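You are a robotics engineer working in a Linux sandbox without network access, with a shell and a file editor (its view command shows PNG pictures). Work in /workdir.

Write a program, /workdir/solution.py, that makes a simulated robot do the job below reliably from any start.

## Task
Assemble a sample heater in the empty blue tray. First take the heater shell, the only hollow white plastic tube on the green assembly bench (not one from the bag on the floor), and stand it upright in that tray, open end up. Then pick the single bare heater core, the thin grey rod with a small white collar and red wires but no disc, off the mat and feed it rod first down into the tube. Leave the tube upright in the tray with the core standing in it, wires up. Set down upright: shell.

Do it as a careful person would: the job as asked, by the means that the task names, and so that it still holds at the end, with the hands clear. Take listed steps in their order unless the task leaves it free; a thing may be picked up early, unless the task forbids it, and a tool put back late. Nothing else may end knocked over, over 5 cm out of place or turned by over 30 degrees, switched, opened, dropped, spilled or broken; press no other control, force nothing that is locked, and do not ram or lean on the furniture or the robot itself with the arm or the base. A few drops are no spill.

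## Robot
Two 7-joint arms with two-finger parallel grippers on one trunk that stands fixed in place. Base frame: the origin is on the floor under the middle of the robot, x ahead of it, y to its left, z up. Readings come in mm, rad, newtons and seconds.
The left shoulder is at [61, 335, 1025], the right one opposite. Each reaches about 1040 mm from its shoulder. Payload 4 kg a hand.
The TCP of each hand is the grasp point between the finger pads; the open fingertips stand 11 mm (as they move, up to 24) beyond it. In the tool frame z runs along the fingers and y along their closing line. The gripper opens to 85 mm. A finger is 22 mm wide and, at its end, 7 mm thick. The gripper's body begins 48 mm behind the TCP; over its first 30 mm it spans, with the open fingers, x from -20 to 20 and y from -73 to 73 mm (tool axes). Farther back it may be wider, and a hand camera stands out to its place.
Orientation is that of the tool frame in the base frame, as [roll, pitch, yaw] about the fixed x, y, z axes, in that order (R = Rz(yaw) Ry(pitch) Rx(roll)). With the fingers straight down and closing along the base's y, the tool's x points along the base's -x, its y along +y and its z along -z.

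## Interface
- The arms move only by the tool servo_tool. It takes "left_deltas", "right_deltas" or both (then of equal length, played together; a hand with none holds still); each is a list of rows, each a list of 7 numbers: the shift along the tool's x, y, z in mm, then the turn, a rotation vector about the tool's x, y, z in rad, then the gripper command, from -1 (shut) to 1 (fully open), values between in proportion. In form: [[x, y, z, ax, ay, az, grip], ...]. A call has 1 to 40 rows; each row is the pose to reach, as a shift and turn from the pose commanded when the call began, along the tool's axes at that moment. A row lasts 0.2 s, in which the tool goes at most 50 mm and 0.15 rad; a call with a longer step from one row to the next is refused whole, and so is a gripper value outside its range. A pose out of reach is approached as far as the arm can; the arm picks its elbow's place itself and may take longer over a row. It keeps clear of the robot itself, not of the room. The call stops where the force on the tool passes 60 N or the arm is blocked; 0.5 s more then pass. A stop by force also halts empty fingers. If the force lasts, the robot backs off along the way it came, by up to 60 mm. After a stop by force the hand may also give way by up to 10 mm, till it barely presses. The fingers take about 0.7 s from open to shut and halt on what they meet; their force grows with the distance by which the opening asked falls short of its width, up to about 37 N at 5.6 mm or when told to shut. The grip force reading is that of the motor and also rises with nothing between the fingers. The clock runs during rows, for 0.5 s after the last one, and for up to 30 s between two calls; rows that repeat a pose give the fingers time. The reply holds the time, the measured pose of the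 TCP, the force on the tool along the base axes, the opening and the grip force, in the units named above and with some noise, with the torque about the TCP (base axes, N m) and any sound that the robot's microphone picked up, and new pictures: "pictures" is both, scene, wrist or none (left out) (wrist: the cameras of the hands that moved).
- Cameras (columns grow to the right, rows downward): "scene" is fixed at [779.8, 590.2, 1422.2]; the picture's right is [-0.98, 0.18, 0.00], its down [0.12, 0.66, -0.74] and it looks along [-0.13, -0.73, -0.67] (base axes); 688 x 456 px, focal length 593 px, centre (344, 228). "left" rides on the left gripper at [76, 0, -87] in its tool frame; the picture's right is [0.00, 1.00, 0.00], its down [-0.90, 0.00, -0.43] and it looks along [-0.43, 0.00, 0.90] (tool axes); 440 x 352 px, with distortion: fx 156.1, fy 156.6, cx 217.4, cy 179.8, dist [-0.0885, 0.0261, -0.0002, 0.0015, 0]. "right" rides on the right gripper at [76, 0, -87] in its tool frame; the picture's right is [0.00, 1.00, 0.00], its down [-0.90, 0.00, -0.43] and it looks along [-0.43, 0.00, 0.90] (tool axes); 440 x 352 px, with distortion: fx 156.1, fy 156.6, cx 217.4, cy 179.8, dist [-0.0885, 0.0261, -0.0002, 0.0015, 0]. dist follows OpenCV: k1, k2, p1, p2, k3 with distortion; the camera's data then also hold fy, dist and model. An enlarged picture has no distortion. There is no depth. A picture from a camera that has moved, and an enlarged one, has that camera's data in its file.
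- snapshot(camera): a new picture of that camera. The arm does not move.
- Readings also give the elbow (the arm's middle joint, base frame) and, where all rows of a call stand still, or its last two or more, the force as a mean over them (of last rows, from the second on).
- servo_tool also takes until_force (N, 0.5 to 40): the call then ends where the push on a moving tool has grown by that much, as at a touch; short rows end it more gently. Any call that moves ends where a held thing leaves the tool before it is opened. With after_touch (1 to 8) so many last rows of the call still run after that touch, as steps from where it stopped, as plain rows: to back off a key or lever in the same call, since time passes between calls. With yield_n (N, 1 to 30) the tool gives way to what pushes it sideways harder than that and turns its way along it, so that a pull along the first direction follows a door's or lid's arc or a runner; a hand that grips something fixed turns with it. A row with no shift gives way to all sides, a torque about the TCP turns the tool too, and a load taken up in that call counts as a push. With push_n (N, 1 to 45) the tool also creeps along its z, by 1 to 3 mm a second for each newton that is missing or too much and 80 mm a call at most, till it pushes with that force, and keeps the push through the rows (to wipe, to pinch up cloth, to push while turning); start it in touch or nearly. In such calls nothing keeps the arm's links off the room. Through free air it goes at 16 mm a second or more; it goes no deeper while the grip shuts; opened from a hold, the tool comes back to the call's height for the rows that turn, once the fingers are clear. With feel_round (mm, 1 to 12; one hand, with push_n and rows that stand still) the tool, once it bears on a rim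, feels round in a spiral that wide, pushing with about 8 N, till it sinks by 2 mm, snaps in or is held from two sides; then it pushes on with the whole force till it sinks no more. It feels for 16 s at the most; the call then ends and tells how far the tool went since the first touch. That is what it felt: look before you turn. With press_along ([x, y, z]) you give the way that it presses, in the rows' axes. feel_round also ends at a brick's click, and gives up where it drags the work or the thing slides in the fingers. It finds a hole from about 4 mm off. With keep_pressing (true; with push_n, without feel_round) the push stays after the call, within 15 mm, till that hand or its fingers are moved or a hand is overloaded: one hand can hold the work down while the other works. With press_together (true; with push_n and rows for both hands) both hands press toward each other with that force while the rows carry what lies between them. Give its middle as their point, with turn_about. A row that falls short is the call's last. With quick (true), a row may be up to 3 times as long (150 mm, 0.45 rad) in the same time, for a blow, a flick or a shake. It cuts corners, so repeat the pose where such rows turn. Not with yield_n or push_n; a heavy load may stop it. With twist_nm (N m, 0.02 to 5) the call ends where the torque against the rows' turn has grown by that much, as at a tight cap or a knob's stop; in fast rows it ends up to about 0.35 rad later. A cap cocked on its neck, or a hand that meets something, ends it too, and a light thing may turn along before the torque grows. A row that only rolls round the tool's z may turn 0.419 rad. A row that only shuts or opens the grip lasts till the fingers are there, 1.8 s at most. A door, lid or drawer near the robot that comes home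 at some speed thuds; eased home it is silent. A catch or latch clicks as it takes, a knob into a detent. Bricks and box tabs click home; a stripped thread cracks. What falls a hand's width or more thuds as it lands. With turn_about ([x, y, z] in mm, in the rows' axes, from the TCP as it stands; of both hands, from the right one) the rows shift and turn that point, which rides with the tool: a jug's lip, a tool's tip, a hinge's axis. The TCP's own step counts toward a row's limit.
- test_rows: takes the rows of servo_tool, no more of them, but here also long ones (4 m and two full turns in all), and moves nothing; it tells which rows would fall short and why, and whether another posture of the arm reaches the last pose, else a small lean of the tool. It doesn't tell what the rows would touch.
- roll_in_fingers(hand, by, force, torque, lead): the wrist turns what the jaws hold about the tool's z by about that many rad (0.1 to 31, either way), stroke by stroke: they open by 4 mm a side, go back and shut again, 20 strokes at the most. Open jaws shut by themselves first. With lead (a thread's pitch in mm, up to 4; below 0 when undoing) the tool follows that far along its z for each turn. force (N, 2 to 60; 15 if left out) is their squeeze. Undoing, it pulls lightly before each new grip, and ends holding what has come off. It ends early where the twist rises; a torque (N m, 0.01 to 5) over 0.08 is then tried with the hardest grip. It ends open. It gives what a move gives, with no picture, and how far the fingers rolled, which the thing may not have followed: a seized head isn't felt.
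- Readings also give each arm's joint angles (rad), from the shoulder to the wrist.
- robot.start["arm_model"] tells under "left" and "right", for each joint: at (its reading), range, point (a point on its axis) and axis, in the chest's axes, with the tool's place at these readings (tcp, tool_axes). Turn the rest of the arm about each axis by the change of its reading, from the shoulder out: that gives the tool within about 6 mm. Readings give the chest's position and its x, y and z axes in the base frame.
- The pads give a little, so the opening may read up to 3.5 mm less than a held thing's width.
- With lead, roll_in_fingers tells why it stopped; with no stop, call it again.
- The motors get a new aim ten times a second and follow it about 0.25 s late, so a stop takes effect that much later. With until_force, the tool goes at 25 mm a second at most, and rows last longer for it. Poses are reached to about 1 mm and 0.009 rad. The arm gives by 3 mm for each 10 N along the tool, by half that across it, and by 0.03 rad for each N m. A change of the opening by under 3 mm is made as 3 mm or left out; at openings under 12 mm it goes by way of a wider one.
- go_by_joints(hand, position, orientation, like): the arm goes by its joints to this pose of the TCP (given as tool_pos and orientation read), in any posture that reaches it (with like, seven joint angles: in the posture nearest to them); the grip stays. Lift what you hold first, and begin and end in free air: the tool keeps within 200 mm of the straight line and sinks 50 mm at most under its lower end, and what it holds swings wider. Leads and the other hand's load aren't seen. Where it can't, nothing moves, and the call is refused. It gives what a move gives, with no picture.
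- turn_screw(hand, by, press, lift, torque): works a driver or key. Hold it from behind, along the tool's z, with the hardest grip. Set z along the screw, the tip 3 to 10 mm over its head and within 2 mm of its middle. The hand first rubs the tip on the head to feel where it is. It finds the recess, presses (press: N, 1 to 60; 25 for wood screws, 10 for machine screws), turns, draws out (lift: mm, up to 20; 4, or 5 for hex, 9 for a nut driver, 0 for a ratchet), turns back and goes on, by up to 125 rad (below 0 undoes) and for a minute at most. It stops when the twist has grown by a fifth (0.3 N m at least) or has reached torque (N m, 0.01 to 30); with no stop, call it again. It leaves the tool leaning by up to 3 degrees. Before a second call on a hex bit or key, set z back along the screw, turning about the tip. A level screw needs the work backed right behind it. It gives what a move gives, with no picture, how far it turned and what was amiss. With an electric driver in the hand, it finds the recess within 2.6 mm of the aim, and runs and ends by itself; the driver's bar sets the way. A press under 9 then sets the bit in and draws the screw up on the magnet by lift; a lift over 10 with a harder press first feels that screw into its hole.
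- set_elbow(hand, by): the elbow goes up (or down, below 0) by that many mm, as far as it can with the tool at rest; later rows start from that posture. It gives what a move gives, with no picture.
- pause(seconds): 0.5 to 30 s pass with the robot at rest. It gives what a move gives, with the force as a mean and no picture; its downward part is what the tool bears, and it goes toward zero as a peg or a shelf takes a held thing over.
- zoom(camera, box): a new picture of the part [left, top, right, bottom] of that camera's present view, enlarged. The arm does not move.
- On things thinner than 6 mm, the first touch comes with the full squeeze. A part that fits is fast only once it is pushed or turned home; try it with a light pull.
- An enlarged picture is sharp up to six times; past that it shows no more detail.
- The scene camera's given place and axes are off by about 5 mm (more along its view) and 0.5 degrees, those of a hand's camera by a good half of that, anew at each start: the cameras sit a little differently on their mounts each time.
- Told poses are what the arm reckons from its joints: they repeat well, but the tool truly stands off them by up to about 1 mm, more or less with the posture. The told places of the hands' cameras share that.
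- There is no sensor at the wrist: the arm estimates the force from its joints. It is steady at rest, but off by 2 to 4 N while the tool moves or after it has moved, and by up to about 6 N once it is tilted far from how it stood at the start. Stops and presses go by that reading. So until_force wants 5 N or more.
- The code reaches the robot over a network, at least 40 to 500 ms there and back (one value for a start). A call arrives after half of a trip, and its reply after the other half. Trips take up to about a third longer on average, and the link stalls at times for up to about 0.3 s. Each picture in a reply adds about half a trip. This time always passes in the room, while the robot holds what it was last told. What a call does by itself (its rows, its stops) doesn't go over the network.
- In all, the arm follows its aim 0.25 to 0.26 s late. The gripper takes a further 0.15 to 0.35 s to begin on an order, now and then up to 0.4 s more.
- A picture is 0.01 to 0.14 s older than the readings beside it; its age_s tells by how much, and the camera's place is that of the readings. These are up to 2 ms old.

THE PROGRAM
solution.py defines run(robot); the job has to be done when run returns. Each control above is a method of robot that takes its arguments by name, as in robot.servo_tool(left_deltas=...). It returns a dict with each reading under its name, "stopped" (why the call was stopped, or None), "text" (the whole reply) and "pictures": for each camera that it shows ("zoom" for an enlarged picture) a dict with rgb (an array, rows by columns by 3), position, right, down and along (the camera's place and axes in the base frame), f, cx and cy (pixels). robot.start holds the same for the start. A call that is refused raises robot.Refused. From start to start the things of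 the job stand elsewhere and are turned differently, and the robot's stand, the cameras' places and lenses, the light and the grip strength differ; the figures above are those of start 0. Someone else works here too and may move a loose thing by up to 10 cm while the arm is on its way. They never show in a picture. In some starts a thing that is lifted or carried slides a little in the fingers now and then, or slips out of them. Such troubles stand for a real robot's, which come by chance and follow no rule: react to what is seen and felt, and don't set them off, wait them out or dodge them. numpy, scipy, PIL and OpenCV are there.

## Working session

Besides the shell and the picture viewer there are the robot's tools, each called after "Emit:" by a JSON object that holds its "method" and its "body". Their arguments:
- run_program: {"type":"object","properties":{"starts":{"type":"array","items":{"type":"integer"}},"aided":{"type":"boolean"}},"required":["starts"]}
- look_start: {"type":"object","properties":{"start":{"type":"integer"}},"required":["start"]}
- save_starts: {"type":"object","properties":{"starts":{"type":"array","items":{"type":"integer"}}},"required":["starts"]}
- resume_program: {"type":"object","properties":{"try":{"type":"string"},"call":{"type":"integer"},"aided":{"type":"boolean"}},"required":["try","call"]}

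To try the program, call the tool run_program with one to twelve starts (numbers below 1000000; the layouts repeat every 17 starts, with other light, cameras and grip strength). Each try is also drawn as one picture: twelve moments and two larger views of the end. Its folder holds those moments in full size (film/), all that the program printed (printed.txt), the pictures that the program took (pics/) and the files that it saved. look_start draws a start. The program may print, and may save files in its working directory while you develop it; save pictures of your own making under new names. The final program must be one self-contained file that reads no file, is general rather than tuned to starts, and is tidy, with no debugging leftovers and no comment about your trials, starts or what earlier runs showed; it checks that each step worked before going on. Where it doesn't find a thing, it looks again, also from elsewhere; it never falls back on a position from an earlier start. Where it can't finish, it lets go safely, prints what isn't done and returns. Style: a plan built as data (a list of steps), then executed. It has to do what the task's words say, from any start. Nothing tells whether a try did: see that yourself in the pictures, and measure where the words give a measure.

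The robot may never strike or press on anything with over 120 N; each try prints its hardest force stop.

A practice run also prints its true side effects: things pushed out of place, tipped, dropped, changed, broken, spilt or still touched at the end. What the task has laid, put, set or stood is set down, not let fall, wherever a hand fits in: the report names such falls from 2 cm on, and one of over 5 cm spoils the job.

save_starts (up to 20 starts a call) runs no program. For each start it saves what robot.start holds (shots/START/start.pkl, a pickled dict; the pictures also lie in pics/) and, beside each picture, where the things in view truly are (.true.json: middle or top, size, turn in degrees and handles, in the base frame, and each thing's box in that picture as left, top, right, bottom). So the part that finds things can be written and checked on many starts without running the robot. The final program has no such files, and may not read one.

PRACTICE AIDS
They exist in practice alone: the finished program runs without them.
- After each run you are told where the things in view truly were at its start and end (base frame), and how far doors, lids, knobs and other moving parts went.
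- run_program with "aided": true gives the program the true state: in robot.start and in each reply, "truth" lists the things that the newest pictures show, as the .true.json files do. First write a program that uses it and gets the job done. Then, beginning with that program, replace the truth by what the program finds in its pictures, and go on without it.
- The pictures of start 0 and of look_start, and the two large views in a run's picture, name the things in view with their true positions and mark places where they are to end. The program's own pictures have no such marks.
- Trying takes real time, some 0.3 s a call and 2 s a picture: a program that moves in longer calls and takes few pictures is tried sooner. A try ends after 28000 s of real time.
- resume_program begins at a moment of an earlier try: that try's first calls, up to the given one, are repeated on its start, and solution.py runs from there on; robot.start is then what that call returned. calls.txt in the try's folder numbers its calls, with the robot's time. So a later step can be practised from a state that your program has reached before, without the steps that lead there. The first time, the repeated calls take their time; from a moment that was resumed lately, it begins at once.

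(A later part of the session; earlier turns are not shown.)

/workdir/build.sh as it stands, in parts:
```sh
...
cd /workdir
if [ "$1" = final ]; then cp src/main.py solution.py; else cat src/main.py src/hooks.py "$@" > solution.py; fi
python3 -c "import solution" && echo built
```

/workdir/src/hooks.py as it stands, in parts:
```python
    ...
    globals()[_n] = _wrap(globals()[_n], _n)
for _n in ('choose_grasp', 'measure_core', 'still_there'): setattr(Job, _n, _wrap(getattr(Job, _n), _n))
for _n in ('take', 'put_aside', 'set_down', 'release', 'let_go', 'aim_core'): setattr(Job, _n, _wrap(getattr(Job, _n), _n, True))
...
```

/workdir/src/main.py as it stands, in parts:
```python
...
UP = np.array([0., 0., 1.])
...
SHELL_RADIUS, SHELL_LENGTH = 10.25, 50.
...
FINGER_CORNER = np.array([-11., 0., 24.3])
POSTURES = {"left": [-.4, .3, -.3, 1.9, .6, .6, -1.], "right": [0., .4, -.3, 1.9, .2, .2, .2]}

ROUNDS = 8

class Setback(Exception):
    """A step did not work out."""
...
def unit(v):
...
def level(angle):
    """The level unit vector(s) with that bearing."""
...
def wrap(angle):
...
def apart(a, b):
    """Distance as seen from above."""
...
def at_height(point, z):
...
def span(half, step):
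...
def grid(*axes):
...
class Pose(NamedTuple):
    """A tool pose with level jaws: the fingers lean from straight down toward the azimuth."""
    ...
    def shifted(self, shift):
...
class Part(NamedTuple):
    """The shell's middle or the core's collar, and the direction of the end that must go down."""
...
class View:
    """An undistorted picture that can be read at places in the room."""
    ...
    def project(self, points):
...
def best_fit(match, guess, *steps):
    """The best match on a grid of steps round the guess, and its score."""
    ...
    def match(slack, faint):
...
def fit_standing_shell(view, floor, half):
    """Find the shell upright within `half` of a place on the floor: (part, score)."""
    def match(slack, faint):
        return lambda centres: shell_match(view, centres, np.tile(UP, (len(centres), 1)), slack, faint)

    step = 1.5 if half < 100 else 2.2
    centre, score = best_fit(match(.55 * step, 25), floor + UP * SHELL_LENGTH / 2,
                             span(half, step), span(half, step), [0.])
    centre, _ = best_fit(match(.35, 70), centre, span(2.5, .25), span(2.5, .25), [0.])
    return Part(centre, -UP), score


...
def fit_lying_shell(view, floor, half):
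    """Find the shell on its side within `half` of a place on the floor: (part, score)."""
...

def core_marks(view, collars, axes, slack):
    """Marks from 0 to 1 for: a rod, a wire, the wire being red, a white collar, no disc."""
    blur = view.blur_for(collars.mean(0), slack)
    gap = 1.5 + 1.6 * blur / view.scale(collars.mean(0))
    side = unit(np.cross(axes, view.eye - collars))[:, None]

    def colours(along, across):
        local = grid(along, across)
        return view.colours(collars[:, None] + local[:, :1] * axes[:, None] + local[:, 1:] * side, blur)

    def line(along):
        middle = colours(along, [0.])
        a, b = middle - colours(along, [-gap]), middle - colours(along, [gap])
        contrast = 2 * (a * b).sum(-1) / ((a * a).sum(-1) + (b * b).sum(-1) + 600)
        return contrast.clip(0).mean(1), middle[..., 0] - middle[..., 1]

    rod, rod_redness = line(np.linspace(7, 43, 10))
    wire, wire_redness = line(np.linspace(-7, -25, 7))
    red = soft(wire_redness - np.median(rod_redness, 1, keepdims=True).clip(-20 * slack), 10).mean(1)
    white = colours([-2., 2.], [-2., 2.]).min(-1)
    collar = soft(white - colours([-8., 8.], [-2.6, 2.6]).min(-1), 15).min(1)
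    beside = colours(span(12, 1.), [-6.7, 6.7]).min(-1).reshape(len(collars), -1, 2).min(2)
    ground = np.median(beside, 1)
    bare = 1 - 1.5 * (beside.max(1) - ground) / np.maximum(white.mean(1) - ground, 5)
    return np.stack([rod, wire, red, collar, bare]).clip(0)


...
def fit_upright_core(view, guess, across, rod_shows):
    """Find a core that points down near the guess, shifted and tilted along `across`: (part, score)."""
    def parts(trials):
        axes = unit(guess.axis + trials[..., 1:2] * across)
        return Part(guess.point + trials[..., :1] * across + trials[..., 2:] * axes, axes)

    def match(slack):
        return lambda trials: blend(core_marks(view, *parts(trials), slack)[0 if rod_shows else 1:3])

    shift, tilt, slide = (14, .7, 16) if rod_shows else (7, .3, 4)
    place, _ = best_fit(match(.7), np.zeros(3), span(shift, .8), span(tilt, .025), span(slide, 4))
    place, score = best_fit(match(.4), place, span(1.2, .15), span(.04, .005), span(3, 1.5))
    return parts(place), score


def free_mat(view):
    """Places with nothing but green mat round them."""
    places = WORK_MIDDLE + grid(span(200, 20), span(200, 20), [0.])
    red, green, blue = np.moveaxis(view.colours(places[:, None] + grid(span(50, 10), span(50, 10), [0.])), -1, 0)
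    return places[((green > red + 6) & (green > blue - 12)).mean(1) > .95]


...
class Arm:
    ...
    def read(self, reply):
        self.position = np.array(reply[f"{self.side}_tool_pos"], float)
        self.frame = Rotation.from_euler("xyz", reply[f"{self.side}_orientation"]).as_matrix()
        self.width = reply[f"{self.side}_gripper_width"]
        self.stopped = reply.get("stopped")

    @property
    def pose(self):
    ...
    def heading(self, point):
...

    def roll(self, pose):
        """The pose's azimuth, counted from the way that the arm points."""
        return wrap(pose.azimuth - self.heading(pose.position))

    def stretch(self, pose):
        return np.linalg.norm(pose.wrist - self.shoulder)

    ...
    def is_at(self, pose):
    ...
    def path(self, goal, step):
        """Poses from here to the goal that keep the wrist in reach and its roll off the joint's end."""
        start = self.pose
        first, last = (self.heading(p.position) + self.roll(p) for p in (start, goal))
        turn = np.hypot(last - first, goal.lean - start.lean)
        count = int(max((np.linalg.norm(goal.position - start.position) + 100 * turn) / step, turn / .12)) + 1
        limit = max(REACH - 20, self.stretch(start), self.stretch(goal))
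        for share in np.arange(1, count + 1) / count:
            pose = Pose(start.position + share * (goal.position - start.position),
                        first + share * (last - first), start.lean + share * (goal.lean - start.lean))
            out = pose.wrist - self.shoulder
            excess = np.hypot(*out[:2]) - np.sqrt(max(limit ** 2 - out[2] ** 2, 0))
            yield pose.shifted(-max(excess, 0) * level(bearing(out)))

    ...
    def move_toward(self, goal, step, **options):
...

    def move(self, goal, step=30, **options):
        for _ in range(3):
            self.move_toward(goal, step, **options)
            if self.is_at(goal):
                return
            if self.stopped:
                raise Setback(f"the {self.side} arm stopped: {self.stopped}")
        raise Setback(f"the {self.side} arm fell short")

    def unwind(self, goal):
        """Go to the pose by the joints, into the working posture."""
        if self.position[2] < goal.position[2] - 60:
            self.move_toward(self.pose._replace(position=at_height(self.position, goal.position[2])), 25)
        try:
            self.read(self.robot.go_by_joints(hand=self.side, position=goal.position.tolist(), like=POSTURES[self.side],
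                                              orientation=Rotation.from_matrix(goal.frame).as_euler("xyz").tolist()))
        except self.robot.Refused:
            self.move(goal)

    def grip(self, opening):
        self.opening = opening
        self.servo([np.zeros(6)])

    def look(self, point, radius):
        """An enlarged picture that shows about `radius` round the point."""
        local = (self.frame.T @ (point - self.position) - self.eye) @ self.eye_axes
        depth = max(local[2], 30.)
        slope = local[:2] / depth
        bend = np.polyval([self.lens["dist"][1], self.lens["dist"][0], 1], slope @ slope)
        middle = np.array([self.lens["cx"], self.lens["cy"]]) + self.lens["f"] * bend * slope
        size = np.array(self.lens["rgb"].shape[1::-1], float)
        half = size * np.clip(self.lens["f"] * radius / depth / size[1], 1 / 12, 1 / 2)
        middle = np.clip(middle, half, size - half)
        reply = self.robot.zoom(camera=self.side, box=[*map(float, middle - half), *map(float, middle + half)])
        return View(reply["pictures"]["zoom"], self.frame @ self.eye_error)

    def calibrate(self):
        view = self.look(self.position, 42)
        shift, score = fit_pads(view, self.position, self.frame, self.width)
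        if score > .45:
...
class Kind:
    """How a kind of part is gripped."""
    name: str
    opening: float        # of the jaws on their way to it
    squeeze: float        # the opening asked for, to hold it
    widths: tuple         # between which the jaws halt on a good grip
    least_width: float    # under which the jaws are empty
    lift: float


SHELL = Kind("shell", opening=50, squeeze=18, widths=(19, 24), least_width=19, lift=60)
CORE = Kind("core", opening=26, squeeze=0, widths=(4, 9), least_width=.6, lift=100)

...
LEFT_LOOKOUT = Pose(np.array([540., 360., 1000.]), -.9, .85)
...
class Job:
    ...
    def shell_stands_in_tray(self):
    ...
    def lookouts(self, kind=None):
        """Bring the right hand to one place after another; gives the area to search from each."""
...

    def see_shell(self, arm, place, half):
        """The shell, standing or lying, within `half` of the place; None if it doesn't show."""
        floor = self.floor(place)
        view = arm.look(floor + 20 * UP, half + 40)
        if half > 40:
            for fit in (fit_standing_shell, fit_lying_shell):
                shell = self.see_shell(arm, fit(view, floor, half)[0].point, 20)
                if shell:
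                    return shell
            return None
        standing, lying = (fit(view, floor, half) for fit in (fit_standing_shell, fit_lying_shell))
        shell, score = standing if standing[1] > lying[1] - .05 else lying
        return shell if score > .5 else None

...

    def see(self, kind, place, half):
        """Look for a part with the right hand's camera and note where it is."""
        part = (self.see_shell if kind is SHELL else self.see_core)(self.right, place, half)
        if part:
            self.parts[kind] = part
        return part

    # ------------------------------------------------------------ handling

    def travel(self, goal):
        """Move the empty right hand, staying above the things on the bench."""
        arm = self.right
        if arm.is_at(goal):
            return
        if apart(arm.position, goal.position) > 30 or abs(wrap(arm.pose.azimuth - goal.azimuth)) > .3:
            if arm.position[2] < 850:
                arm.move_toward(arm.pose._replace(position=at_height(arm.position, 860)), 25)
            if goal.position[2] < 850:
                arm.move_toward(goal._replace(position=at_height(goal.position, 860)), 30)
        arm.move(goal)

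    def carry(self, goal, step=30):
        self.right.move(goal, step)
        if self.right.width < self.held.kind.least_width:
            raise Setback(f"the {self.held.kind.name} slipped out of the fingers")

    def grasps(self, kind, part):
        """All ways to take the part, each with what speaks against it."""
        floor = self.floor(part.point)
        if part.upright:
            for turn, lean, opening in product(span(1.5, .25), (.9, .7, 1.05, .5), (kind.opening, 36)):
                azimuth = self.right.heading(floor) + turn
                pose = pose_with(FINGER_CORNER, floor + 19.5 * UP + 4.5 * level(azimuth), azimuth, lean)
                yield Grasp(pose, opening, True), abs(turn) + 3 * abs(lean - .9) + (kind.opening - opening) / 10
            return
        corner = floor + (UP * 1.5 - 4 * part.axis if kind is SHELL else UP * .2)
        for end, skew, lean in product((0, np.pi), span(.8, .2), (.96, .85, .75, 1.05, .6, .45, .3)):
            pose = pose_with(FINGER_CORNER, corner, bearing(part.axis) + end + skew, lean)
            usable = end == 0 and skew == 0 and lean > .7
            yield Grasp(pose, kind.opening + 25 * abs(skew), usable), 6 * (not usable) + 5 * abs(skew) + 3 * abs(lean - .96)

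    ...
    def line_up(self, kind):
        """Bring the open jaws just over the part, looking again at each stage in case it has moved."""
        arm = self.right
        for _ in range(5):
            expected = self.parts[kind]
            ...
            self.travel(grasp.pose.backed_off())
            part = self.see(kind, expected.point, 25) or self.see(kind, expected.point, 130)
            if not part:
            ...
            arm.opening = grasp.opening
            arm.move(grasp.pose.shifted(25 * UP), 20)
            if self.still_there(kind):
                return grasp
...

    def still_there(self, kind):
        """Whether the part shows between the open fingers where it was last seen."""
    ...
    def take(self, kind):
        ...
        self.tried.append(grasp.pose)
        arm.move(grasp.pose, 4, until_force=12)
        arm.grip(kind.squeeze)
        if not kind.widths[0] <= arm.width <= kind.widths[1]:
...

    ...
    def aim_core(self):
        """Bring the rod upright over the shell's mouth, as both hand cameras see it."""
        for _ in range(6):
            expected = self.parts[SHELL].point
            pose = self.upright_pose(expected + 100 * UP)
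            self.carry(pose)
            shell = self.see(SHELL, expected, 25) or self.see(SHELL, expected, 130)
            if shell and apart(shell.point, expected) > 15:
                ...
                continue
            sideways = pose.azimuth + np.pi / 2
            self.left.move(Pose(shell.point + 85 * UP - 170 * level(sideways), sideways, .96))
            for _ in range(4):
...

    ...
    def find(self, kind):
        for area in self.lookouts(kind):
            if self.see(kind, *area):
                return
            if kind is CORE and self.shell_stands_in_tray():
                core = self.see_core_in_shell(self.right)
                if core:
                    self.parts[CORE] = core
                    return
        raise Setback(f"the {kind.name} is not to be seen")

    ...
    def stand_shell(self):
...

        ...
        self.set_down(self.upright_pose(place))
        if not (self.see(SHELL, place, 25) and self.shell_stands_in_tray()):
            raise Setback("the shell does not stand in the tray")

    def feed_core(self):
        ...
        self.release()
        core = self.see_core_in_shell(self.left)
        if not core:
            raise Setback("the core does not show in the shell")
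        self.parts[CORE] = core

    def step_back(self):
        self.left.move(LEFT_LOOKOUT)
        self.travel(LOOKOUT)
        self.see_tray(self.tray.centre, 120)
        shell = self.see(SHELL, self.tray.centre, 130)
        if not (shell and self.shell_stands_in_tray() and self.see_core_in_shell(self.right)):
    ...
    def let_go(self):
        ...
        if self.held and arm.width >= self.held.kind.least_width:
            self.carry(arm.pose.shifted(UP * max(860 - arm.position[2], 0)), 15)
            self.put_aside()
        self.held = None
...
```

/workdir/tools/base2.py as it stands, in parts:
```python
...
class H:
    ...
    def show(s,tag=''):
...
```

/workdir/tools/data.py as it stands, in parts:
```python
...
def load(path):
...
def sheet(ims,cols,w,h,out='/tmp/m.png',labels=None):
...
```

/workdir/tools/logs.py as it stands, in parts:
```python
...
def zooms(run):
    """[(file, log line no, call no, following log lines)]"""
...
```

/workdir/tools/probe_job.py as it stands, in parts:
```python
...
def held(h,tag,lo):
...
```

```bash
cd /workdir; grep -h fit_pads runs/01[01]*/log.txt | sed 's/.*->//'; for r in runs/011*; do grep -h "measure_core\|fit_upright_core" $r/log.txt | sed 's/.*-> *//; s/cpu.*//; s/(P(.*)) \(0\...\))/s\1/' | sed 's/(P.*) \(0\...\))/s\1/' | tr '\n' ' '; echo; done; python3 - <<'E'
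import pickle,glob,numpy as np
np.set_printoptions(precision=2,suppress=True,linewidth=200)
for f in sorted(glob.glob('/workdir/shots/*/start.pkl'))[:40]:
    s=pickle.load(open(f,'rb')); print(f.split('/')[-2],np.array(s['right_tool_pos']).round(),np.array(s['right_joint angles']),'|',np.array(s['left_tool_pos']).round(),np.array(s['left_joint angles']))
print([j['range'] for j in s['arm_model']['right']['joints']] if isinstance(s['arm_model']['right'],dict) and 'joints' in s['arm_model']['right'] else s['arm_model']['right'])
E
```

```text
 ([0.7  1.58 2.97] 0.68) cpu 0.2
 ([-3.26  0.28  2.01] 0.73) cpu 0.2
 ([-0.87 -0.86 -9.65] 0.72) cpu 0.2
 ([ 0.12 -0.33 -0.85] 0.68) cpu 0.2
 ([ 1.37 -0.29 -5.47] 0.71) cpu 0.3
 ([ 1.55 -1.89 -3.54] 0.74) cpu 0.3
 ([ 0.05 -0.98 -3.51] 0.65) cpu 0.3
 ([-2.79 -1.55  1.15] 0.76) cpu 0.2
 ([-0.84 -1.44 -4.23] 0.73) cpu 0.2
 ([-0.59 -0.23  2.34] 0.68) cpu 0.2
 ([ 0.82 -0.79 -2.68] 0.75) cpu 0.2
 ([ 1.27  0.56 -3.86] 0.74) cpu 0.2
 ([ 2.69  1.18 -5.23] 0.77) cpu 0.3
 ([ 0.17  0.47 -0.45] 0.71) cpu 0.2
 ([-0.42  1.4   5.06] 0.64) cpu 0.2
s0.78  6.13  s0.80  0.35  s0.59  s0.89  
s0.19  s0.78  2.63  s0.78  0.70  s0.82  s0.90  
s0.74  4.52  s0.78  0.25  s0.76  s0.88  
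s0.87  5.33  s0.86  1.15  s0.88  s0.89  
s0.81  3.51  s0.81  0.80  s0.83  s0.86  
s0.83  5.28  s0.85  0.42  s0.86  s0.90  
s0.85  4.72  s0.83  0.55  s0.88  s0.90  
s0.82  4.69  s0.78  0.47  s0.84  s0.89  
s0.82  2.80  s0.80  0.59  s0.84  s0.89  
s0.81  4.74  s0.83  0.96  s0.57  s0.91  
s0.29  s0.33  s0.74  6.85  s0.70  1.64  s0.87  s0.87  
s0.20  s0.27  s0.29  s0.81  7.30  s0.79  0.57  s0.60  s0.85  
0 [ 496. -223. 1023.] [-0.35  0.52 -0.95  1.47  0.42  1.37  2.52] | [ 445.  117. 1048.] [ 0.14  0.37 -0.53  1.45  0.19  1.37  2.46]
1 [ 522. -149. 1006.] [ 0.01  0.56 -0.63  1.34  0.33  1.34  2.51] | [509. 190. 990.] [-0.24  0.59 -0.91  1.47  0.47  1.31  2.44]
10 [ 495. -355.  990.] [ 0.63  0.48  1.04  1.64 -0.43  1.27 -2.65] | [ 510.  188. 1027.] [-0.19  0.53 -0.83  1.39  0.39  1.39  2.51]
11 [ 496. -377. 1044.] [ 0.66  0.51  1.23  1.51 -0.48  1.46 -2.56] | [ 446.  111. 1068.] [ 0.24  0.35 -0.4   1.39  0.13  1.43  2.51]
12 [ 487. -242. 1010.] [-0.45  0.53 -1.03  1.54  0.46  1.33  2.51] | [ 432.  158. 1076.] [ 0.    0.29 -0.59  1.47  0.16  1.43  2.55]
13 [ 502. -208.  993.] [-0.27  0.54 -0.86  1.5   0.42  1.29  2.5 ] | [ 520.  154. 1011.] [-0.04  0.56 -0.69  1.34  0.35  1.36  2.49]
14 [ 412. -203. 1083.] [-0.55  0.38 -1.26  1.55  0.36  1.48  2.42] | [ 512.  181. 1001.] [-0.14  0.54 -0.76  1.43  0.37  1.31  2.51]
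15 [ 410. -208. 1084.] [-0.57  0.37 -1.27  1.55  0.35  1.48  2.43] | [ 436.  144. 1075.] [ 0.02  0.32 -0.61  1.44  0.18  1.44  2.51]
16 [ 488. -240. 1051.] [-0.48  0.54 -1.15  1.44  0.49  1.47  2.48] | [ 448.  105. 1039.] [ 0.15  0.4  -0.56  1.44  0.21  1.36  2.42]
17 [ 480. -254. 1016.] [-0.45  0.47 -0.95  1.56  0.39  1.32  2.59] | [496. 222. 994.] [-0.17  0.45 -0.62  1.54  0.27  1.23  2.65]
18 [ 439. -139. 1084.] [-0.01  0.34 -0.69  1.4   0.22  1.47  2.47] | [ 510.  188. 1004.] [-0.16  0.53 -0.76  1.44  0.37  1.32  2.52]
19 [ 418. -192. 1084.] [-0.4   0.32 -1.04  1.52  0.27  1.46  2.5 ] | [ 439.  137. 1068.] [ 0.1   0.32 -0.52  1.45  0.16  1.42  2.52]
2 [ 473. -268. 1080.] [-0.62  0.54 -1.31  1.43  0.52  1.56  2.49] | [ 445.  116. 1084.] [ 0.19  0.34 -0.46  1.35  0.15  1.48  2.5 ]
20 [ 501. -210. 1012.] [-0.32  0.56 -0.96  1.47  0.46  1.36  2.47] | [ 504.  205. 1015.] [-0.19  0.48 -0.72  1.45  0.32  1.32  2.58]
21 [ 461. -287. 1084.] [-0.73  0.54 -1.39  1.46  0.53  1.57  2.51] | [ 447.  108. 1042.] [ 0.14  0.39 -0.56  1.44  0.21  1.36  2.43]
22 [ 480. -254. 1068.] [-0.57  0.56 -1.28  1.43  0.54  1.54  2.46] | [ 437.  142. 1076.] [ 0.1   0.3  -0.5   1.44  0.15  1.44  2.54]
23 [ 506. -199. 1038.] [-0.26  0.53 -0.9   1.38  0.41  1.42  2.5 ] | [ 499.  216. 1002.] [-0.31  0.53 -0.9   1.5   0.43  1.31  2.5 ]
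24 [ 459. -292. 1069.] [-0.75  0.58 -1.45  1.51  0.58  1.55  2.46] | [535.  98. 994.] [ 0.17  0.62 -0.53  1.25  0.3   1.35  2.46]
25 [ 412. -205. 1085.] [-0.56  0.37 -1.26  1.54  0.36  1.49  2.42] | [525. 139. 987.] [ 0.07  0.56 -0.54  1.36  0.29  1.29  2.52]
26 [ 469. -274. 1051.] [-0.68  0.61 -1.41  1.52  0.6   1.52  2.42] | [ 446.  110. 1050.] [ 0.04  0.42 -0.72  1.42  0.28  1.4   2.38]
27 [ 469. -276. 1067.] [-0.68  0.58 -1.38  1.48  0.56  1.54  2.46] | [ 511.  184. 1018.] [-0.06  0.49 -0.6   1.4   0.28  1.34  2.59]
28 [ 523. -347. 1023.] [-0.7   0.68 -1.24  1.42  0.64  1.49  2.62] | [ 446.  110. 1064.] [ 0.24  0.35 -0.4   1.4   0.14  1.42  2.5 ]
29 [ 504. -202. 1047.] [-0.29  0.54 -0.96  1.37  0.43  1.46  2.49] | [ 511.  186. 1007.] [-0.06  0.49 -0.58  1.43  0.27  1.3   2.6 ]
3 [ 454. -300. 1076.] [-0.79  0.57 -1.47  1.5   0.56  1.57  2.49] | [ 516.  169. 1030.] [-0.08  0.53 -0.71  1.33  0.34  1.4   2.52]
30 [ 498. -218.  991.] [-0.35  0.57 -0.98  1.53  0.48  1.3   2.46] | [ 443.  124. 1040.] [ 0.05  0.38 -0.64  1.49  0.23  1.35  2.44]
31 [ 448. -308. 1081.] [-0.83  0.56 -1.5   1.51  0.56  1.58  2.5 ] | [ 508.  194. 1035.] [-0.13  0.47 -0.67  1.39  0.29  1.38  2.6 ]
32 [ 473. -268. 1018.] [-0.65  0.68 -1.42  1.58  0.67  1.46  2.34] | [ 505.  198. 1016.] [-0.22  0.52 -0.83  1.44  0.38  1.35  2.52]
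33 [ 483. -248. 1025.] [-0.53  0.58 -1.2   1.52  0.54  1.41  2.44] | [ 514.  177. 1000.] [-0.13  0.55 -0.76  1.42  0.38  1.32  2.49]
4 [ 524. -345.  991.] [-0.68  0.68 -1.16  1.49  0.63  1.38  2.63] | [ 451.   91. 1043.] [ 0.21  0.41 -0.52  1.4   0.21  1.38  2.41]
44 [ 471. -270. 1013.] [-0.67  0.69 -1.43  1.6   0.69  1.46  2.33] | [521. 157. 992.] [-0.05  0.57 -0.7   1.39  0.37  1.31  2.48]
45 [ 506. -371. 1007.] [ 0.5   0.45  0.9   1.56 -0.36  1.3  -2.69] | [ 438.  141. 1068.] [ 0.08  0.32 -0.53  1.46  0.16  1.41  2.52]
5 [ 474. -267. 1015.] [-0.65  0.68 -1.41  1.59  0.68  1.46  2.33] | [ 429.  169. 1073.] [-0.07  0.28 -0.64  1.5   0.17  1.42  2.56]
6 [ 514. -177.  983.] [-0.14  0.57 -0.77  1.46  0.4   1.27  2.48] | [499. 215. 976.] [-0.24  0.52 -0.76  1.56  0.37  1.22  2.55]
61 [ 564. -349.  990.] [ 0.48  0.62  0.92  1.39 -0.49  1.37 -2.7 ] | [ 451.   90. 1052.] [ 0.29  0.39 -0.38  1.38  0.15  1.4   2.47]
7 [ 450. -306. 1068.] [-0.83  0.6  -1.51  1.54  0.6   1.56  2.46] | [ 442.  125. 1058.] [ 0.09  0.36 -0.57  1.44  0.19  1.4   2.47]
8 [ 478. -259. 1050.] [-0.61  0.61 -1.35  1.49  0.59  1.51  2.41] | [ 516.  172. 1000.] [-0.04  0.52 -0.61  1.41  0.3   1.3   2.55]
9 [ 412. -205. 1083.] [-0.48  0.3  -1.1   1.55  0.27  1.45  2.51] | [ 420.  186. 1086.] [-0.42  0.36 -1.13  1.5   0.33  1.48  2.43]
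{'at': [-0.48084, 0.30508, -1.09694, 1.55038, 0.27297, 1.45142, 2.51101], 'range': [[-3.05433, 3.05433], [-2.19911, 2.19911], [-3.05433, 3.05433], [0.03491, 2.53073], [-3.05433, 3.05433], [-2.04204, 2.04204], [-3.05433, 3.05433]], 'point': [[60.0, -330.0, -128.4], [57.5, -334.8, 0.0], [110.6, -369.7, 200.7], [163.2, -393.8, 403.0], [327.1, -266.9, 380.2], [412.0, -204.8, 367.8], [412.1, -204.6, 200.3]], 'axis': [[0.0, 0.0, 1.0], [0.4626, 0.8866, 0.0], [-0.2663, 0.139, -0.9538], [-0.5413, 0.7972, 0.2673], [-0.8028, -0.5846, 0.1176], [-0.5887, 0.8084, -0.0004], [-0.0015, -0.0006, 1.0]], 'slides': [False, False, False, False, False, False, False], 'tcp': [412.4, -204.5, 58.3], 'tool_axes': [[-1.0, 0.0011, -0.0015], [0.0011, 1.0, 0.0006], [0.0015, 0.0006, -1.0]]}
```

```bash
cd /workdir; cat > /tmp/a.py <<'E'
import sys; sys.path.insert(0,'/workdir/tools'); sys.path.insert(0,'/workdir/src')
from logs import *; import main as M
np.set_printoptions(precision=2,suppress=True,linewidth=200)
ims=[];lab=[]
num=lambda t:np.array([float(x) for x in t.split()])
for run in sorted(glob.glob('runs/011_*')):
    for z in zooms(run):
        m=re.search(r'fit_upright_core \(view P\(\[(.*?)\] \[-0. -0. -1.\]\) \[(.*?)\]\)',z['after'][0]) if z['after'] else None
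        if not m or num(m[1])[2]>810: continue
        v=M.View(load(z['file']),0); p,sc=M.fit_upright_core(v,M.Part(num(m[1]),-M.UP),num(m[2]),False)
        im=cv2.resize(v.rgb.astype(np.uint8),None,fx=2,fy=2,interpolation=cv2.INTER_CUBIC)
        for k in (-25,-7): cv2.circle(im,tuple(np.round(v.project(p.point+k*p.axis)*2+.5).astype(int)),5,(255,255,0))
        if 'left' in z['line'] or sc<.7: ims.append(im[60:560,240:640]); lab.append('%s %.2f %s'%(run[-3:],sc,M.core_marks(v,p.point[None],p.axis[None],.4)[1:3,0]))
sheet(ims,6,300,375,labels=lab)
E
python3 /tmp/a.py
```

```text
(no output)
```

View /tmp/m.png

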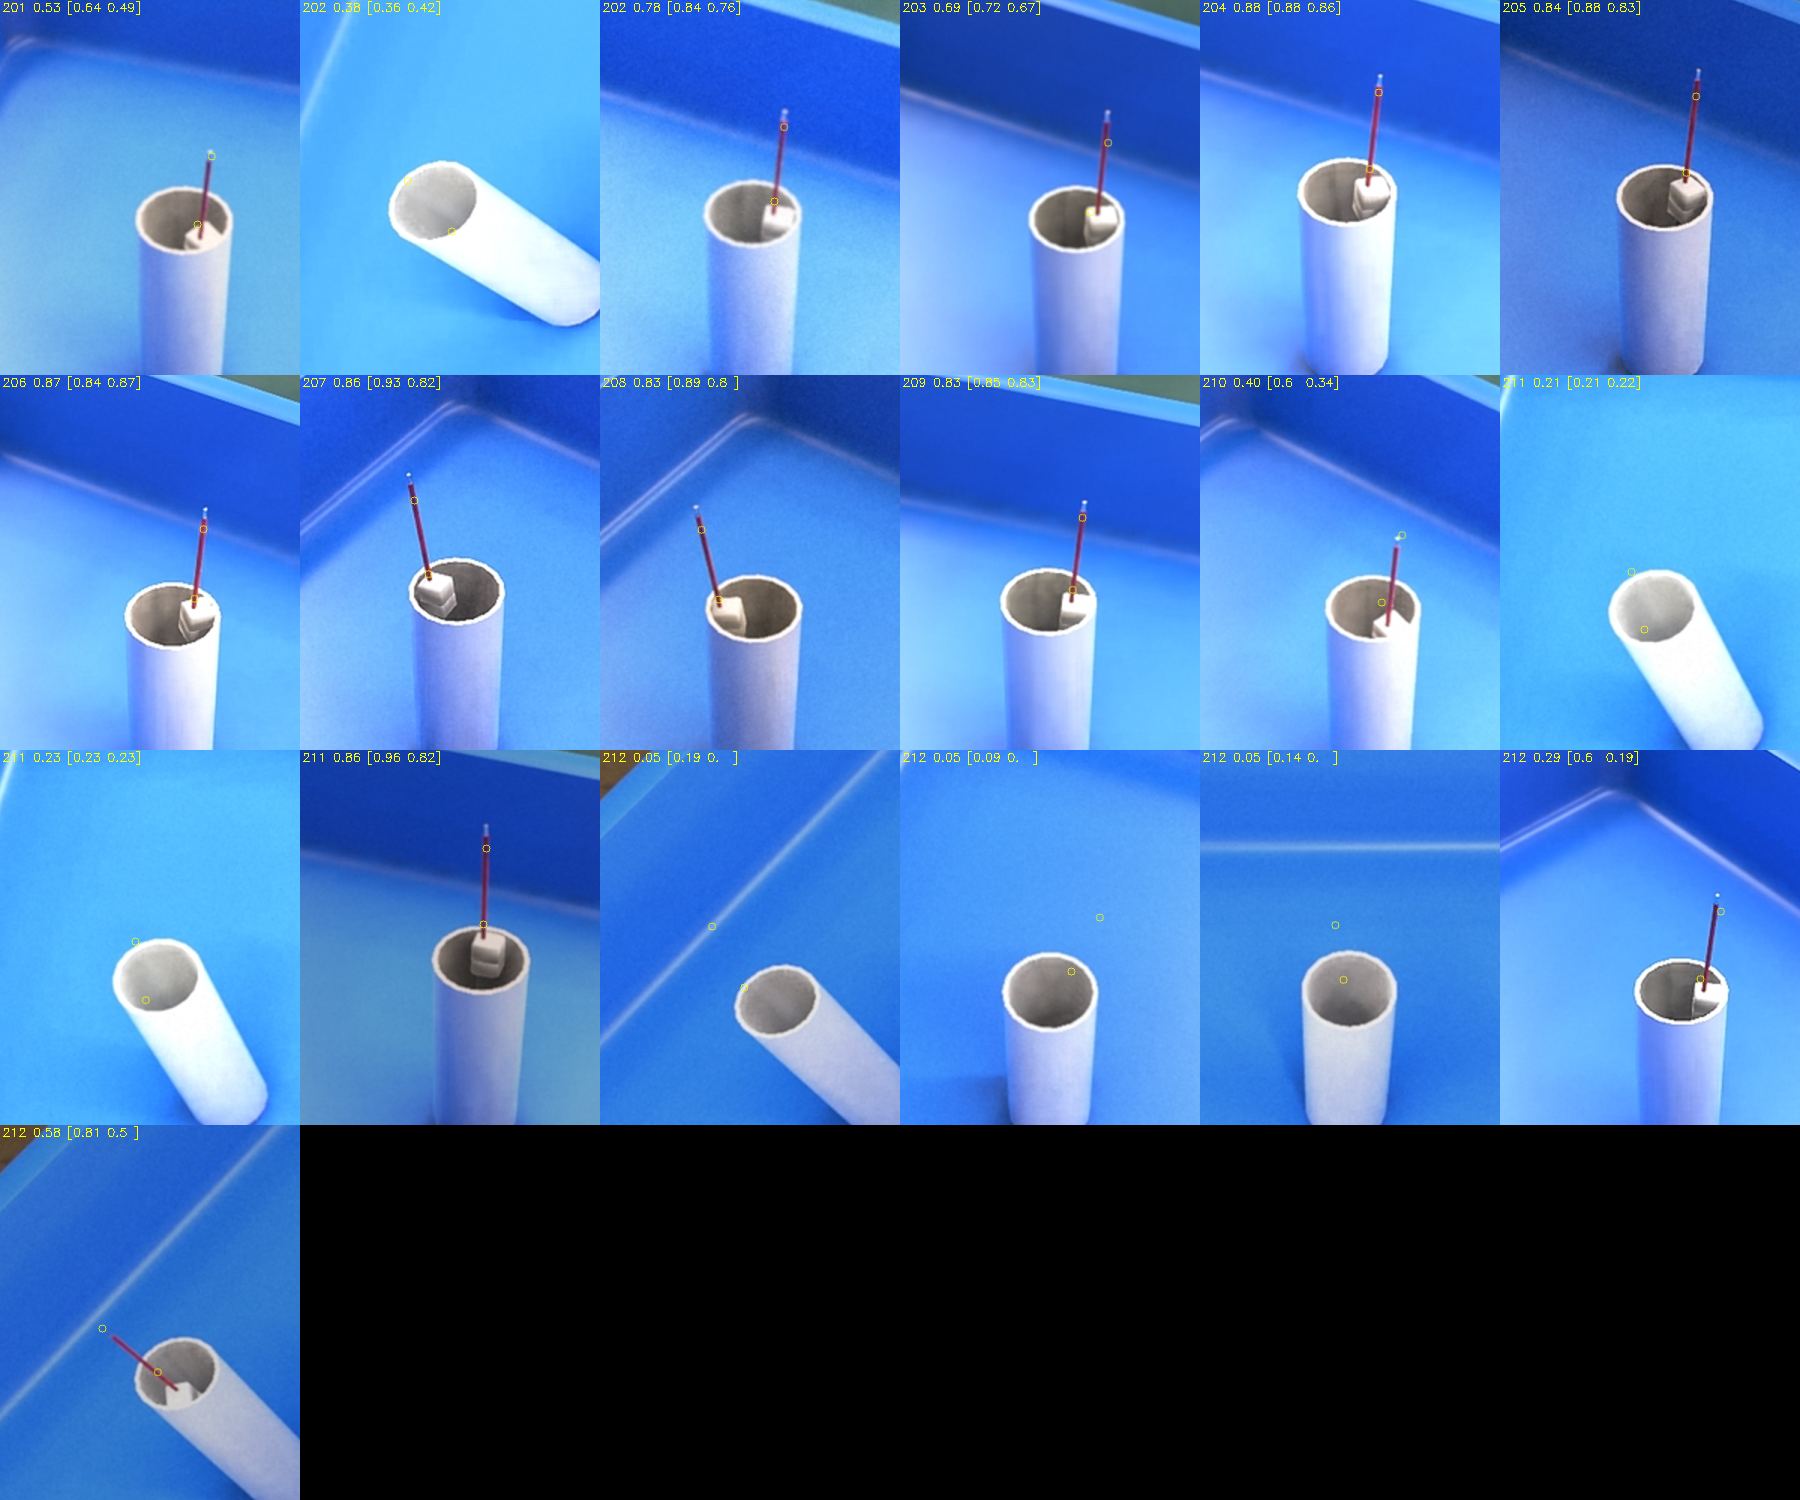

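```bash
cd /workdir; python3 - <<'E'
s=open('src/main.py').read()
def rep(a,b,n=1):
    global s
    assert s.count(a)==n,(s.count(a),a); s=s.replace(a,b)
def between(a,b,new):
    global s
    i=s.index(a); j=s.index(b,i); s=s[:i]+new+s[j:]
rep(".clip(-20 * slack), 10)",".clip(5), 10)")
rep("(14, .7, 16) if rod_shows else (7, .3, 4)","(14, .7, 16) if rod_shows else (9, .3, 8)")
rep('''    step = 1.5 if half < 100 else 2.2
    centre, score = best_fit(match(.55 * step, 25), floor + UP * SHELL_LENGTH / 2,
                             span(half, step), span(half, step), [0.])
''','''    centre, score = best_fit(match(.8, 25), floor + UP * SHELL_LENGTH / 2, span(half, 1.5), span(half, 1.5), [0.])
''')
rep('''def core_marks(''','''def fit_shells(view, floor, half):
    """The best standing and the best lying shell: [(part, score)], best first."""
    standing, lying = fit_standing_shell(view, floor, half), fit_lying_shell(view, floor, half)
    return [standing, lying] if standing[1] > lying[1] - .05 else [lying, standing]


def core_marks(''')
rep('''def free_mat(view):''','''def tiles(middle, half):
    """A square area in parts small enough for a sharp picture each, from the middle outward."""
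    count = int(np.ceil(half / 110))
    offsets = grid(*2 * [np.linspace(-1, 1, 2 * count + 1)[1::2] * half], [0.])
    return [(middle + offset, half / count) for offset in sorted(offsets, key=np.linalg.norm)]


def free_mat(view):''')
between('''    def roll(self, pose):''','''    def stretch(''','''    def roll(self, pose):
        """The pose's azimuth, counted from the way that the arm points."""
        return wrap(pose.azimuth - self.heading(pose.position))

''')
rep('''        self.stopped = reply.get("stopped")
''','''        self.last_joint = reply[f"{self.side}_joint angles"][6]
        self.stopped = reply.get("stopped")
''')
rep('''        first, last = (self.heading(p.position) + self.roll(p) for p in (start, goal))
''','''        first, last = (self.heading(p.position) + self.roll(p) for p in (start, goal))
        if abs(self.roll(start)) > 2.5 and self.roll(start) * self.last_joint < -3:
            first += np.copysign(2 * np.pi, self.last_joint)
''')
between('''    def move(self, goal''','''    def grip(self''','''    def move(self, goal, step=30, **options):
        """Go to the pose; False if the arm's joints don't let it get there."""
        for _ in range(3):
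            self.move_toward(goal, step, **options)
            if self.is_at(goal):
                return True
            if self.stopped:
                raise Setback(f"the {self.side} arm stopped: {self.stopped}")
        return False

    def rise(self, z):
        if self.position[2] < z - 10:
            self.move_toward(self.pose._replace(position=at_height(self.position, z)), 20)

    def swing(self, goal, **options):
        """Go to a pose high over the bench by the joints; False if there is no such way."""
        self.rise(SWING_Z)
        try:
            self.read(self.robot.go_by_joints(hand=self.side, position=goal.position.tolist(), **options,
                                              orientation=Rotation.from_matrix(goal.frame).as_euler("xyz").tolist()))
        except self.robot.Refused:
            return False
        return True

    def go(self, goal, step=30):
        """Go to a pose in free air, by way of another posture if need be."""
        if self.move(goal, step):
            return
        above = at_height(goal.position, max(goal.position[2], SWING_Z)) - 40 * level(self.heading(goal.position))
        if not (self.swing(goal._replace(position=above)) and self.move(goal, step)):
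            raise Setback(f"the {self.side} arm fell short")

    def unwind(self, goal):
        """Go to the pose in the posture that leaves the wrist the most room to roll."""
        if not self.swing(goal, like=POSTURES[self.side]):
            self.go(goal)
            self.swing(goal, like=POSTURES[self.side])

''')
rep('''POSTURES = {''','''TRAVEL_Z, SWING_Z = 860., 930.
POSTURES = {''')
rep('''    """How a kind of part is gripped."""
    name: str
''','''    """How a kind of part is recognised and gripped."""
    name: str
    fit: Callable         # (view, floor, half) -> [(part, score)], best first
    sure: float           # the score that a close look must pass
''')
rep('''SHELL = Kind("shell", opening''','''SHELL = Kind("shell", fit_shells, sure=.55, opening''')
rep('''CORE = Kind("core", opening''','''CORE = Kind("core", fit_lying_cores, sure=.67, opening''')
between('''    def see_shell(self''','''    # ------------------------------------------------------------ handling''','''    def see(self, kind, middle, half):
        """Look for a part within `half` of a place, at last closely, and note it; None if it doesn't show."""
        for place, size in tiles(middle, half):
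            floor = self.floor(place)
            for part, score in kind.fit(self.right.look(floor + 10 * UP, size + 45), floor, size):
                if size > CLOSE and score > .6 * kind.sure and self.see(kind, part.point, CLOSE):
                    return self.parts[kind]
                if size <= CLOSE and score > kind.sure:
                    self.parts[kind] = part
                    return part
        return None

    def see_again(self, kind):
        place = self.parts[kind].point
        return self.see(kind, place, CLOSE) or self.see(kind, place, 110)

    def see_core_in_shell(self, arm):
        """Whether the shell stands and a red wire rises out of its mouth; notes the core if so."""
        middle = self.parts[SHELL].point
        view = arm.look(middle + 15 * UP, 55)
        shell, shell_score = fit_standing_shell(view, self.floor(middle), CLOSE)
        across = unit(np.cross(UP, view.eye - middle))
        guess = Part(shell.point + (SHELL_LENGTH / 2 - 3) * UP, -UP)
        core, core_score = fit_upright_core(view, guess, across, rod_shows=False)
        if min(shell_score, core_score) < .45:
            return False
        self.parts[CORE] = core
        return True

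''')
rep('''ROUNDS = 8''','''CLOSE = 20.
ROUNDS = 8''')
between('''    def travel(self''','''    def grasps(self''','''    def travel(self, goal):
        """Move the empty right hand, staying above the things on the bench."""
        arm = self.right
        if arm.is_at(goal):
            return
        if apart(arm.position, goal.position) > 30 or abs(wrap(arm.pose.azimuth - goal.azimuth)) > .3:
            arm.rise(TRAVEL_Z)
            arm.go(goal._replace(position=at_height(goal.position, max(goal.position[2], TRAVEL_Z))))
        if not arm.is_at(goal):
            arm.go(goal)

    def carry(self, goal, step=30):
        self.right.go(goal, step)
        if self.right.width < self.held.kind.least_width:
            raise Setback(f"the {self.held.kind.name} slipped out of the fingers")

''')
rep('''self.see(kind, expected.point, 25) or self.see(kind, expected.point, 130)''','''self.see_again(kind)''')
rep('''self.see(SHELL, expected, 25) or self.see(SHELL, expected, 130)''','''self.see_again(SHELL)''')
rep('''            arm.move(grasp.pose.shifted(25 * UP), 20)
            if self.still_there(kind):''','''            if arm.move(grasp.pose.shifted(25 * UP), 20) and self.still_there(kind):''')
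rep('''        arm.move(grasp.pose, 4, until_force=12)
''','''        if not arm.move(grasp.pose, 4, until_force=12):
            raise Setback(f"the hand fell short of the {kind.name}")
''')
rep('''        for _ in range(6):
            expected = self.parts[SHELL].point''','''        for distance, turn in ((170, 0), (150, .15), (190, -.15), (160, -.3), (180, .3)):
            expected = self.parts[SHELL].point''')
rep('''            sideways = pose.azimuth + np.pi / 2
            self.left.move(Pose(shell.point + 85 * UP - 170 * level(sideways), sideways, .96))''','''            sideways = pose.azimuth + np.pi / 2 + turn
            self.left.go(Pose(shell.point + 85 * UP - distance * level(sideways), sideways, .96))''')
rep('''            if kind is CORE and self.shell_stands_in_tray():
                core = self.see_core_in_shell(self.right)
                if core:
                    self.parts[CORE] = core
                    return
''','')
rep('''        for area in self.lookouts(kind):
            if self.see(kind, *area):
''','''        for area in self.lookouts(kind):
            in_shell = kind is CORE and self.shell_stands_in_tray() and self.see_core_in_shell(self.right)
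            if in_shell or self.see(kind, *area):
''')
rep('''self.see(SHELL, place, 25) and''','''self.see(SHELL, place, CLOSE) and''')
rep('''        core = self.see_core_in_shell(self.left)
        if not core:
            raise Setback("the core does not show in the shell")
        self.parts[CORE] = core
''','''        if not self.see_core_in_shell(self.left):
            raise Setback("the core does not show in the shell")
''')
rep("self.left.move(LEFT_LOOKOUT)","self.left.go(LEFT_LOOKOUT)")
rep("self.see(SHELL, self.tray.centre, 130)","self.see_again(SHELL)")
rep("            self.carry(arm.pose.shifted(UP * max(860 - arm.position[2], 0)), 15)\n","            arm.rise(max(TRAVEL_Z, arm.position[2] + 50))\n")
open('src/main.py','w').write(s)
h=open('src/hooks.py').read()
h=h.replace("for _n in ('choose_grasp'","for _k, _f in ((SHELL, fit_shells), (CORE, fit_lying_cores)): object.__setattr__(_k, 'fit', _f)\nfor _n in ('choose_grasp'")
open('src/hooks.py','w').write(h)
E
python3 tools/t8.py
cat > tools/t9.py <<'E'
import sys; sys.path.insert(0,'/workdir/tools'); sys.path.insert(0,'/workdir/src')
from logs import *; import main as M
np.set_printoptions(precision=2,suppress=True,linewidth=200)
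num=lambda t:np.array([float(x) for x in t.split()])
out=[];fal=[]
for run in sorted(glob.glob('runs/011_*')):
    for z in zooms(run):
        if not z['after']: continue
        m=re.search(r'fit_upright_core \(view P\(\[(.*?)\] \[-0. -0. -1.\]\) \[(.*?)\]\)',z['after'][0])
        if m and num(m[1])[2]<810:
            v=M.View(load(z['file']),0); sh,s1=M.fit_standing_shell(v,M.at_height(num(m[1]),753),20); p,sc=M.fit_upright_core(v,M.Part(sh.point+22*M.UP,-M.UP),num(m[2]),False); out.append('%s%s %.2f/%.2f'%(run[-3:],z['line'].split()[3][0],s1,sc))
        m=re.search(r'fit_lying_cores \(view \[(.*?)\] (10|25)\)',z['after'][0])
        if m:
            v=M.View(load(z['file']),0); F=M.fit_shells(v,num(m[1]),20); fal.append((round(F[0][1],2),F[0][0].upright,run[-3:],z['call']))
print(out); print(sorted(fal)[::-1][:8])
E
python3 tools/t9.py
```

```text
true 41
  0.71 212 48 160 0.8 [0.92 0.74 0.62 0.76 0.9 ]
  0.75 211 53 160 0.8 [0.98 0.79 0.66 0.81 0.93]
  0.84 207 31 10 2.7 [0.95 0.81 0.85 0.83 0.92]
  0.87 209 28 10 2.7 [0.96 0.85 0.88 0.85 0.9 ]
  0.88 212 49 10 3.0 [0.95 0.9  0.86 0.86 0.95]
  0.88 205 33 8 3.3 [0.97 0.88 0.86 0.87 0.96]
near 113
  0.30 211 53 160 0.8 [0.71 0.98 0.   0.42 0.89]
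  0.29 212 52 25 2.4 [0.59 0.89 0.14 0.13 0.57]
  0.29 203 33 8 3.3 [0.22 0.84 0.26 0.17 0.58]
  0.28 202 77 25 2.4 [0.85 0.97 0.   0.26 0.67]
  0.27 205 28 10 2.6 [0.76 0.98 0.   0.16 0.69]
  0.27 205 31 25 2.4 [0.91 0.98 0.   0.19 0.59]
decoy 72
  0.32 202 36 10 2.1 [0.65 0.95 0.   0.73 0.9 ]
  0.32 211 47 10 2.1 [0.63 0.96 0.   0.74 0.87]
  0.32 202 34 10 2.0 [0.66 0.94 0.   0.72 0.87]
  0.32 202 35 10 1.9 [0.51 0.96 0.   0.71 0.93]
  0.32 202 33 10 2.0 [0.65 0.95 0.   0.73 0.85]
  0.32 211 28 10 2.0 [0.63 0.96 0.   0.72 0.86]
false 98
  0.47 202 39 160 0.8 [0.58 0.4  0.41 0.47 0.91]
  0.34 211 35 10 2.8 [0.92 0.93 0.   0.61 0.99]
  0.34 212 48 160 0.8 [0.95 0.95 0.   0.49 0.95]
  0.34 212 48 160 0.8 [0.96 0.96 0.   0.53 0.91]
  0.33 211 34 160 0.8 [0.95 0.95 0.   0.5  0.95]
  0.33 212 48 160 0.8 [0.96 0.96 0.   0.51 0.92]
['201l 0.65/0.65', '201r 0.87/0.88', '202r 0.93/0.08', '202l 0.75/0.68', '202r 0.74/0.91', '203l 0.74/0.77', '203r 0.85/0.89', '204l 0.75/0.86', '204r 0.81/0.89', '205l 0.75/0.83', '205r 0.85/0.83', '206l 0.68/0.85', '206r 0.84/0.90', '207l 0.72/0.80', '207r 0.94/0.88', '208l 0.72/0.74', '208r 0.93/0.89', '209l 0.75/0.80', '209r 0.86/0.89', '210l 0.67/0.81', '210r 0.86/0.92', '211r 0.94/0.09', '211r 0.94/0.09', '211l 0.68/0.82', '211r 0.79/0.85', '212r 0.89/0.08', '212r 0.86/0.11', '212r 0.95/0.10', '212l 0.61/0.56', '212r 0.84/0.81']
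[(np.float64(0.33), np.False_, '212', 36), (np.float64(0.32), np.False_, '207', 28), (np.float64(0.31), np.False_, '211', 50), (np.float64(0.31), np.False_, '207', 30), (np.float64(0.31), np.False_, '202', 55), (np.float64(0.3), np.False_, '211', 48), (np.float64(0.3), np.False_, '211', 30), (np.float64(0.3), np.False_, '202', 35)]
```

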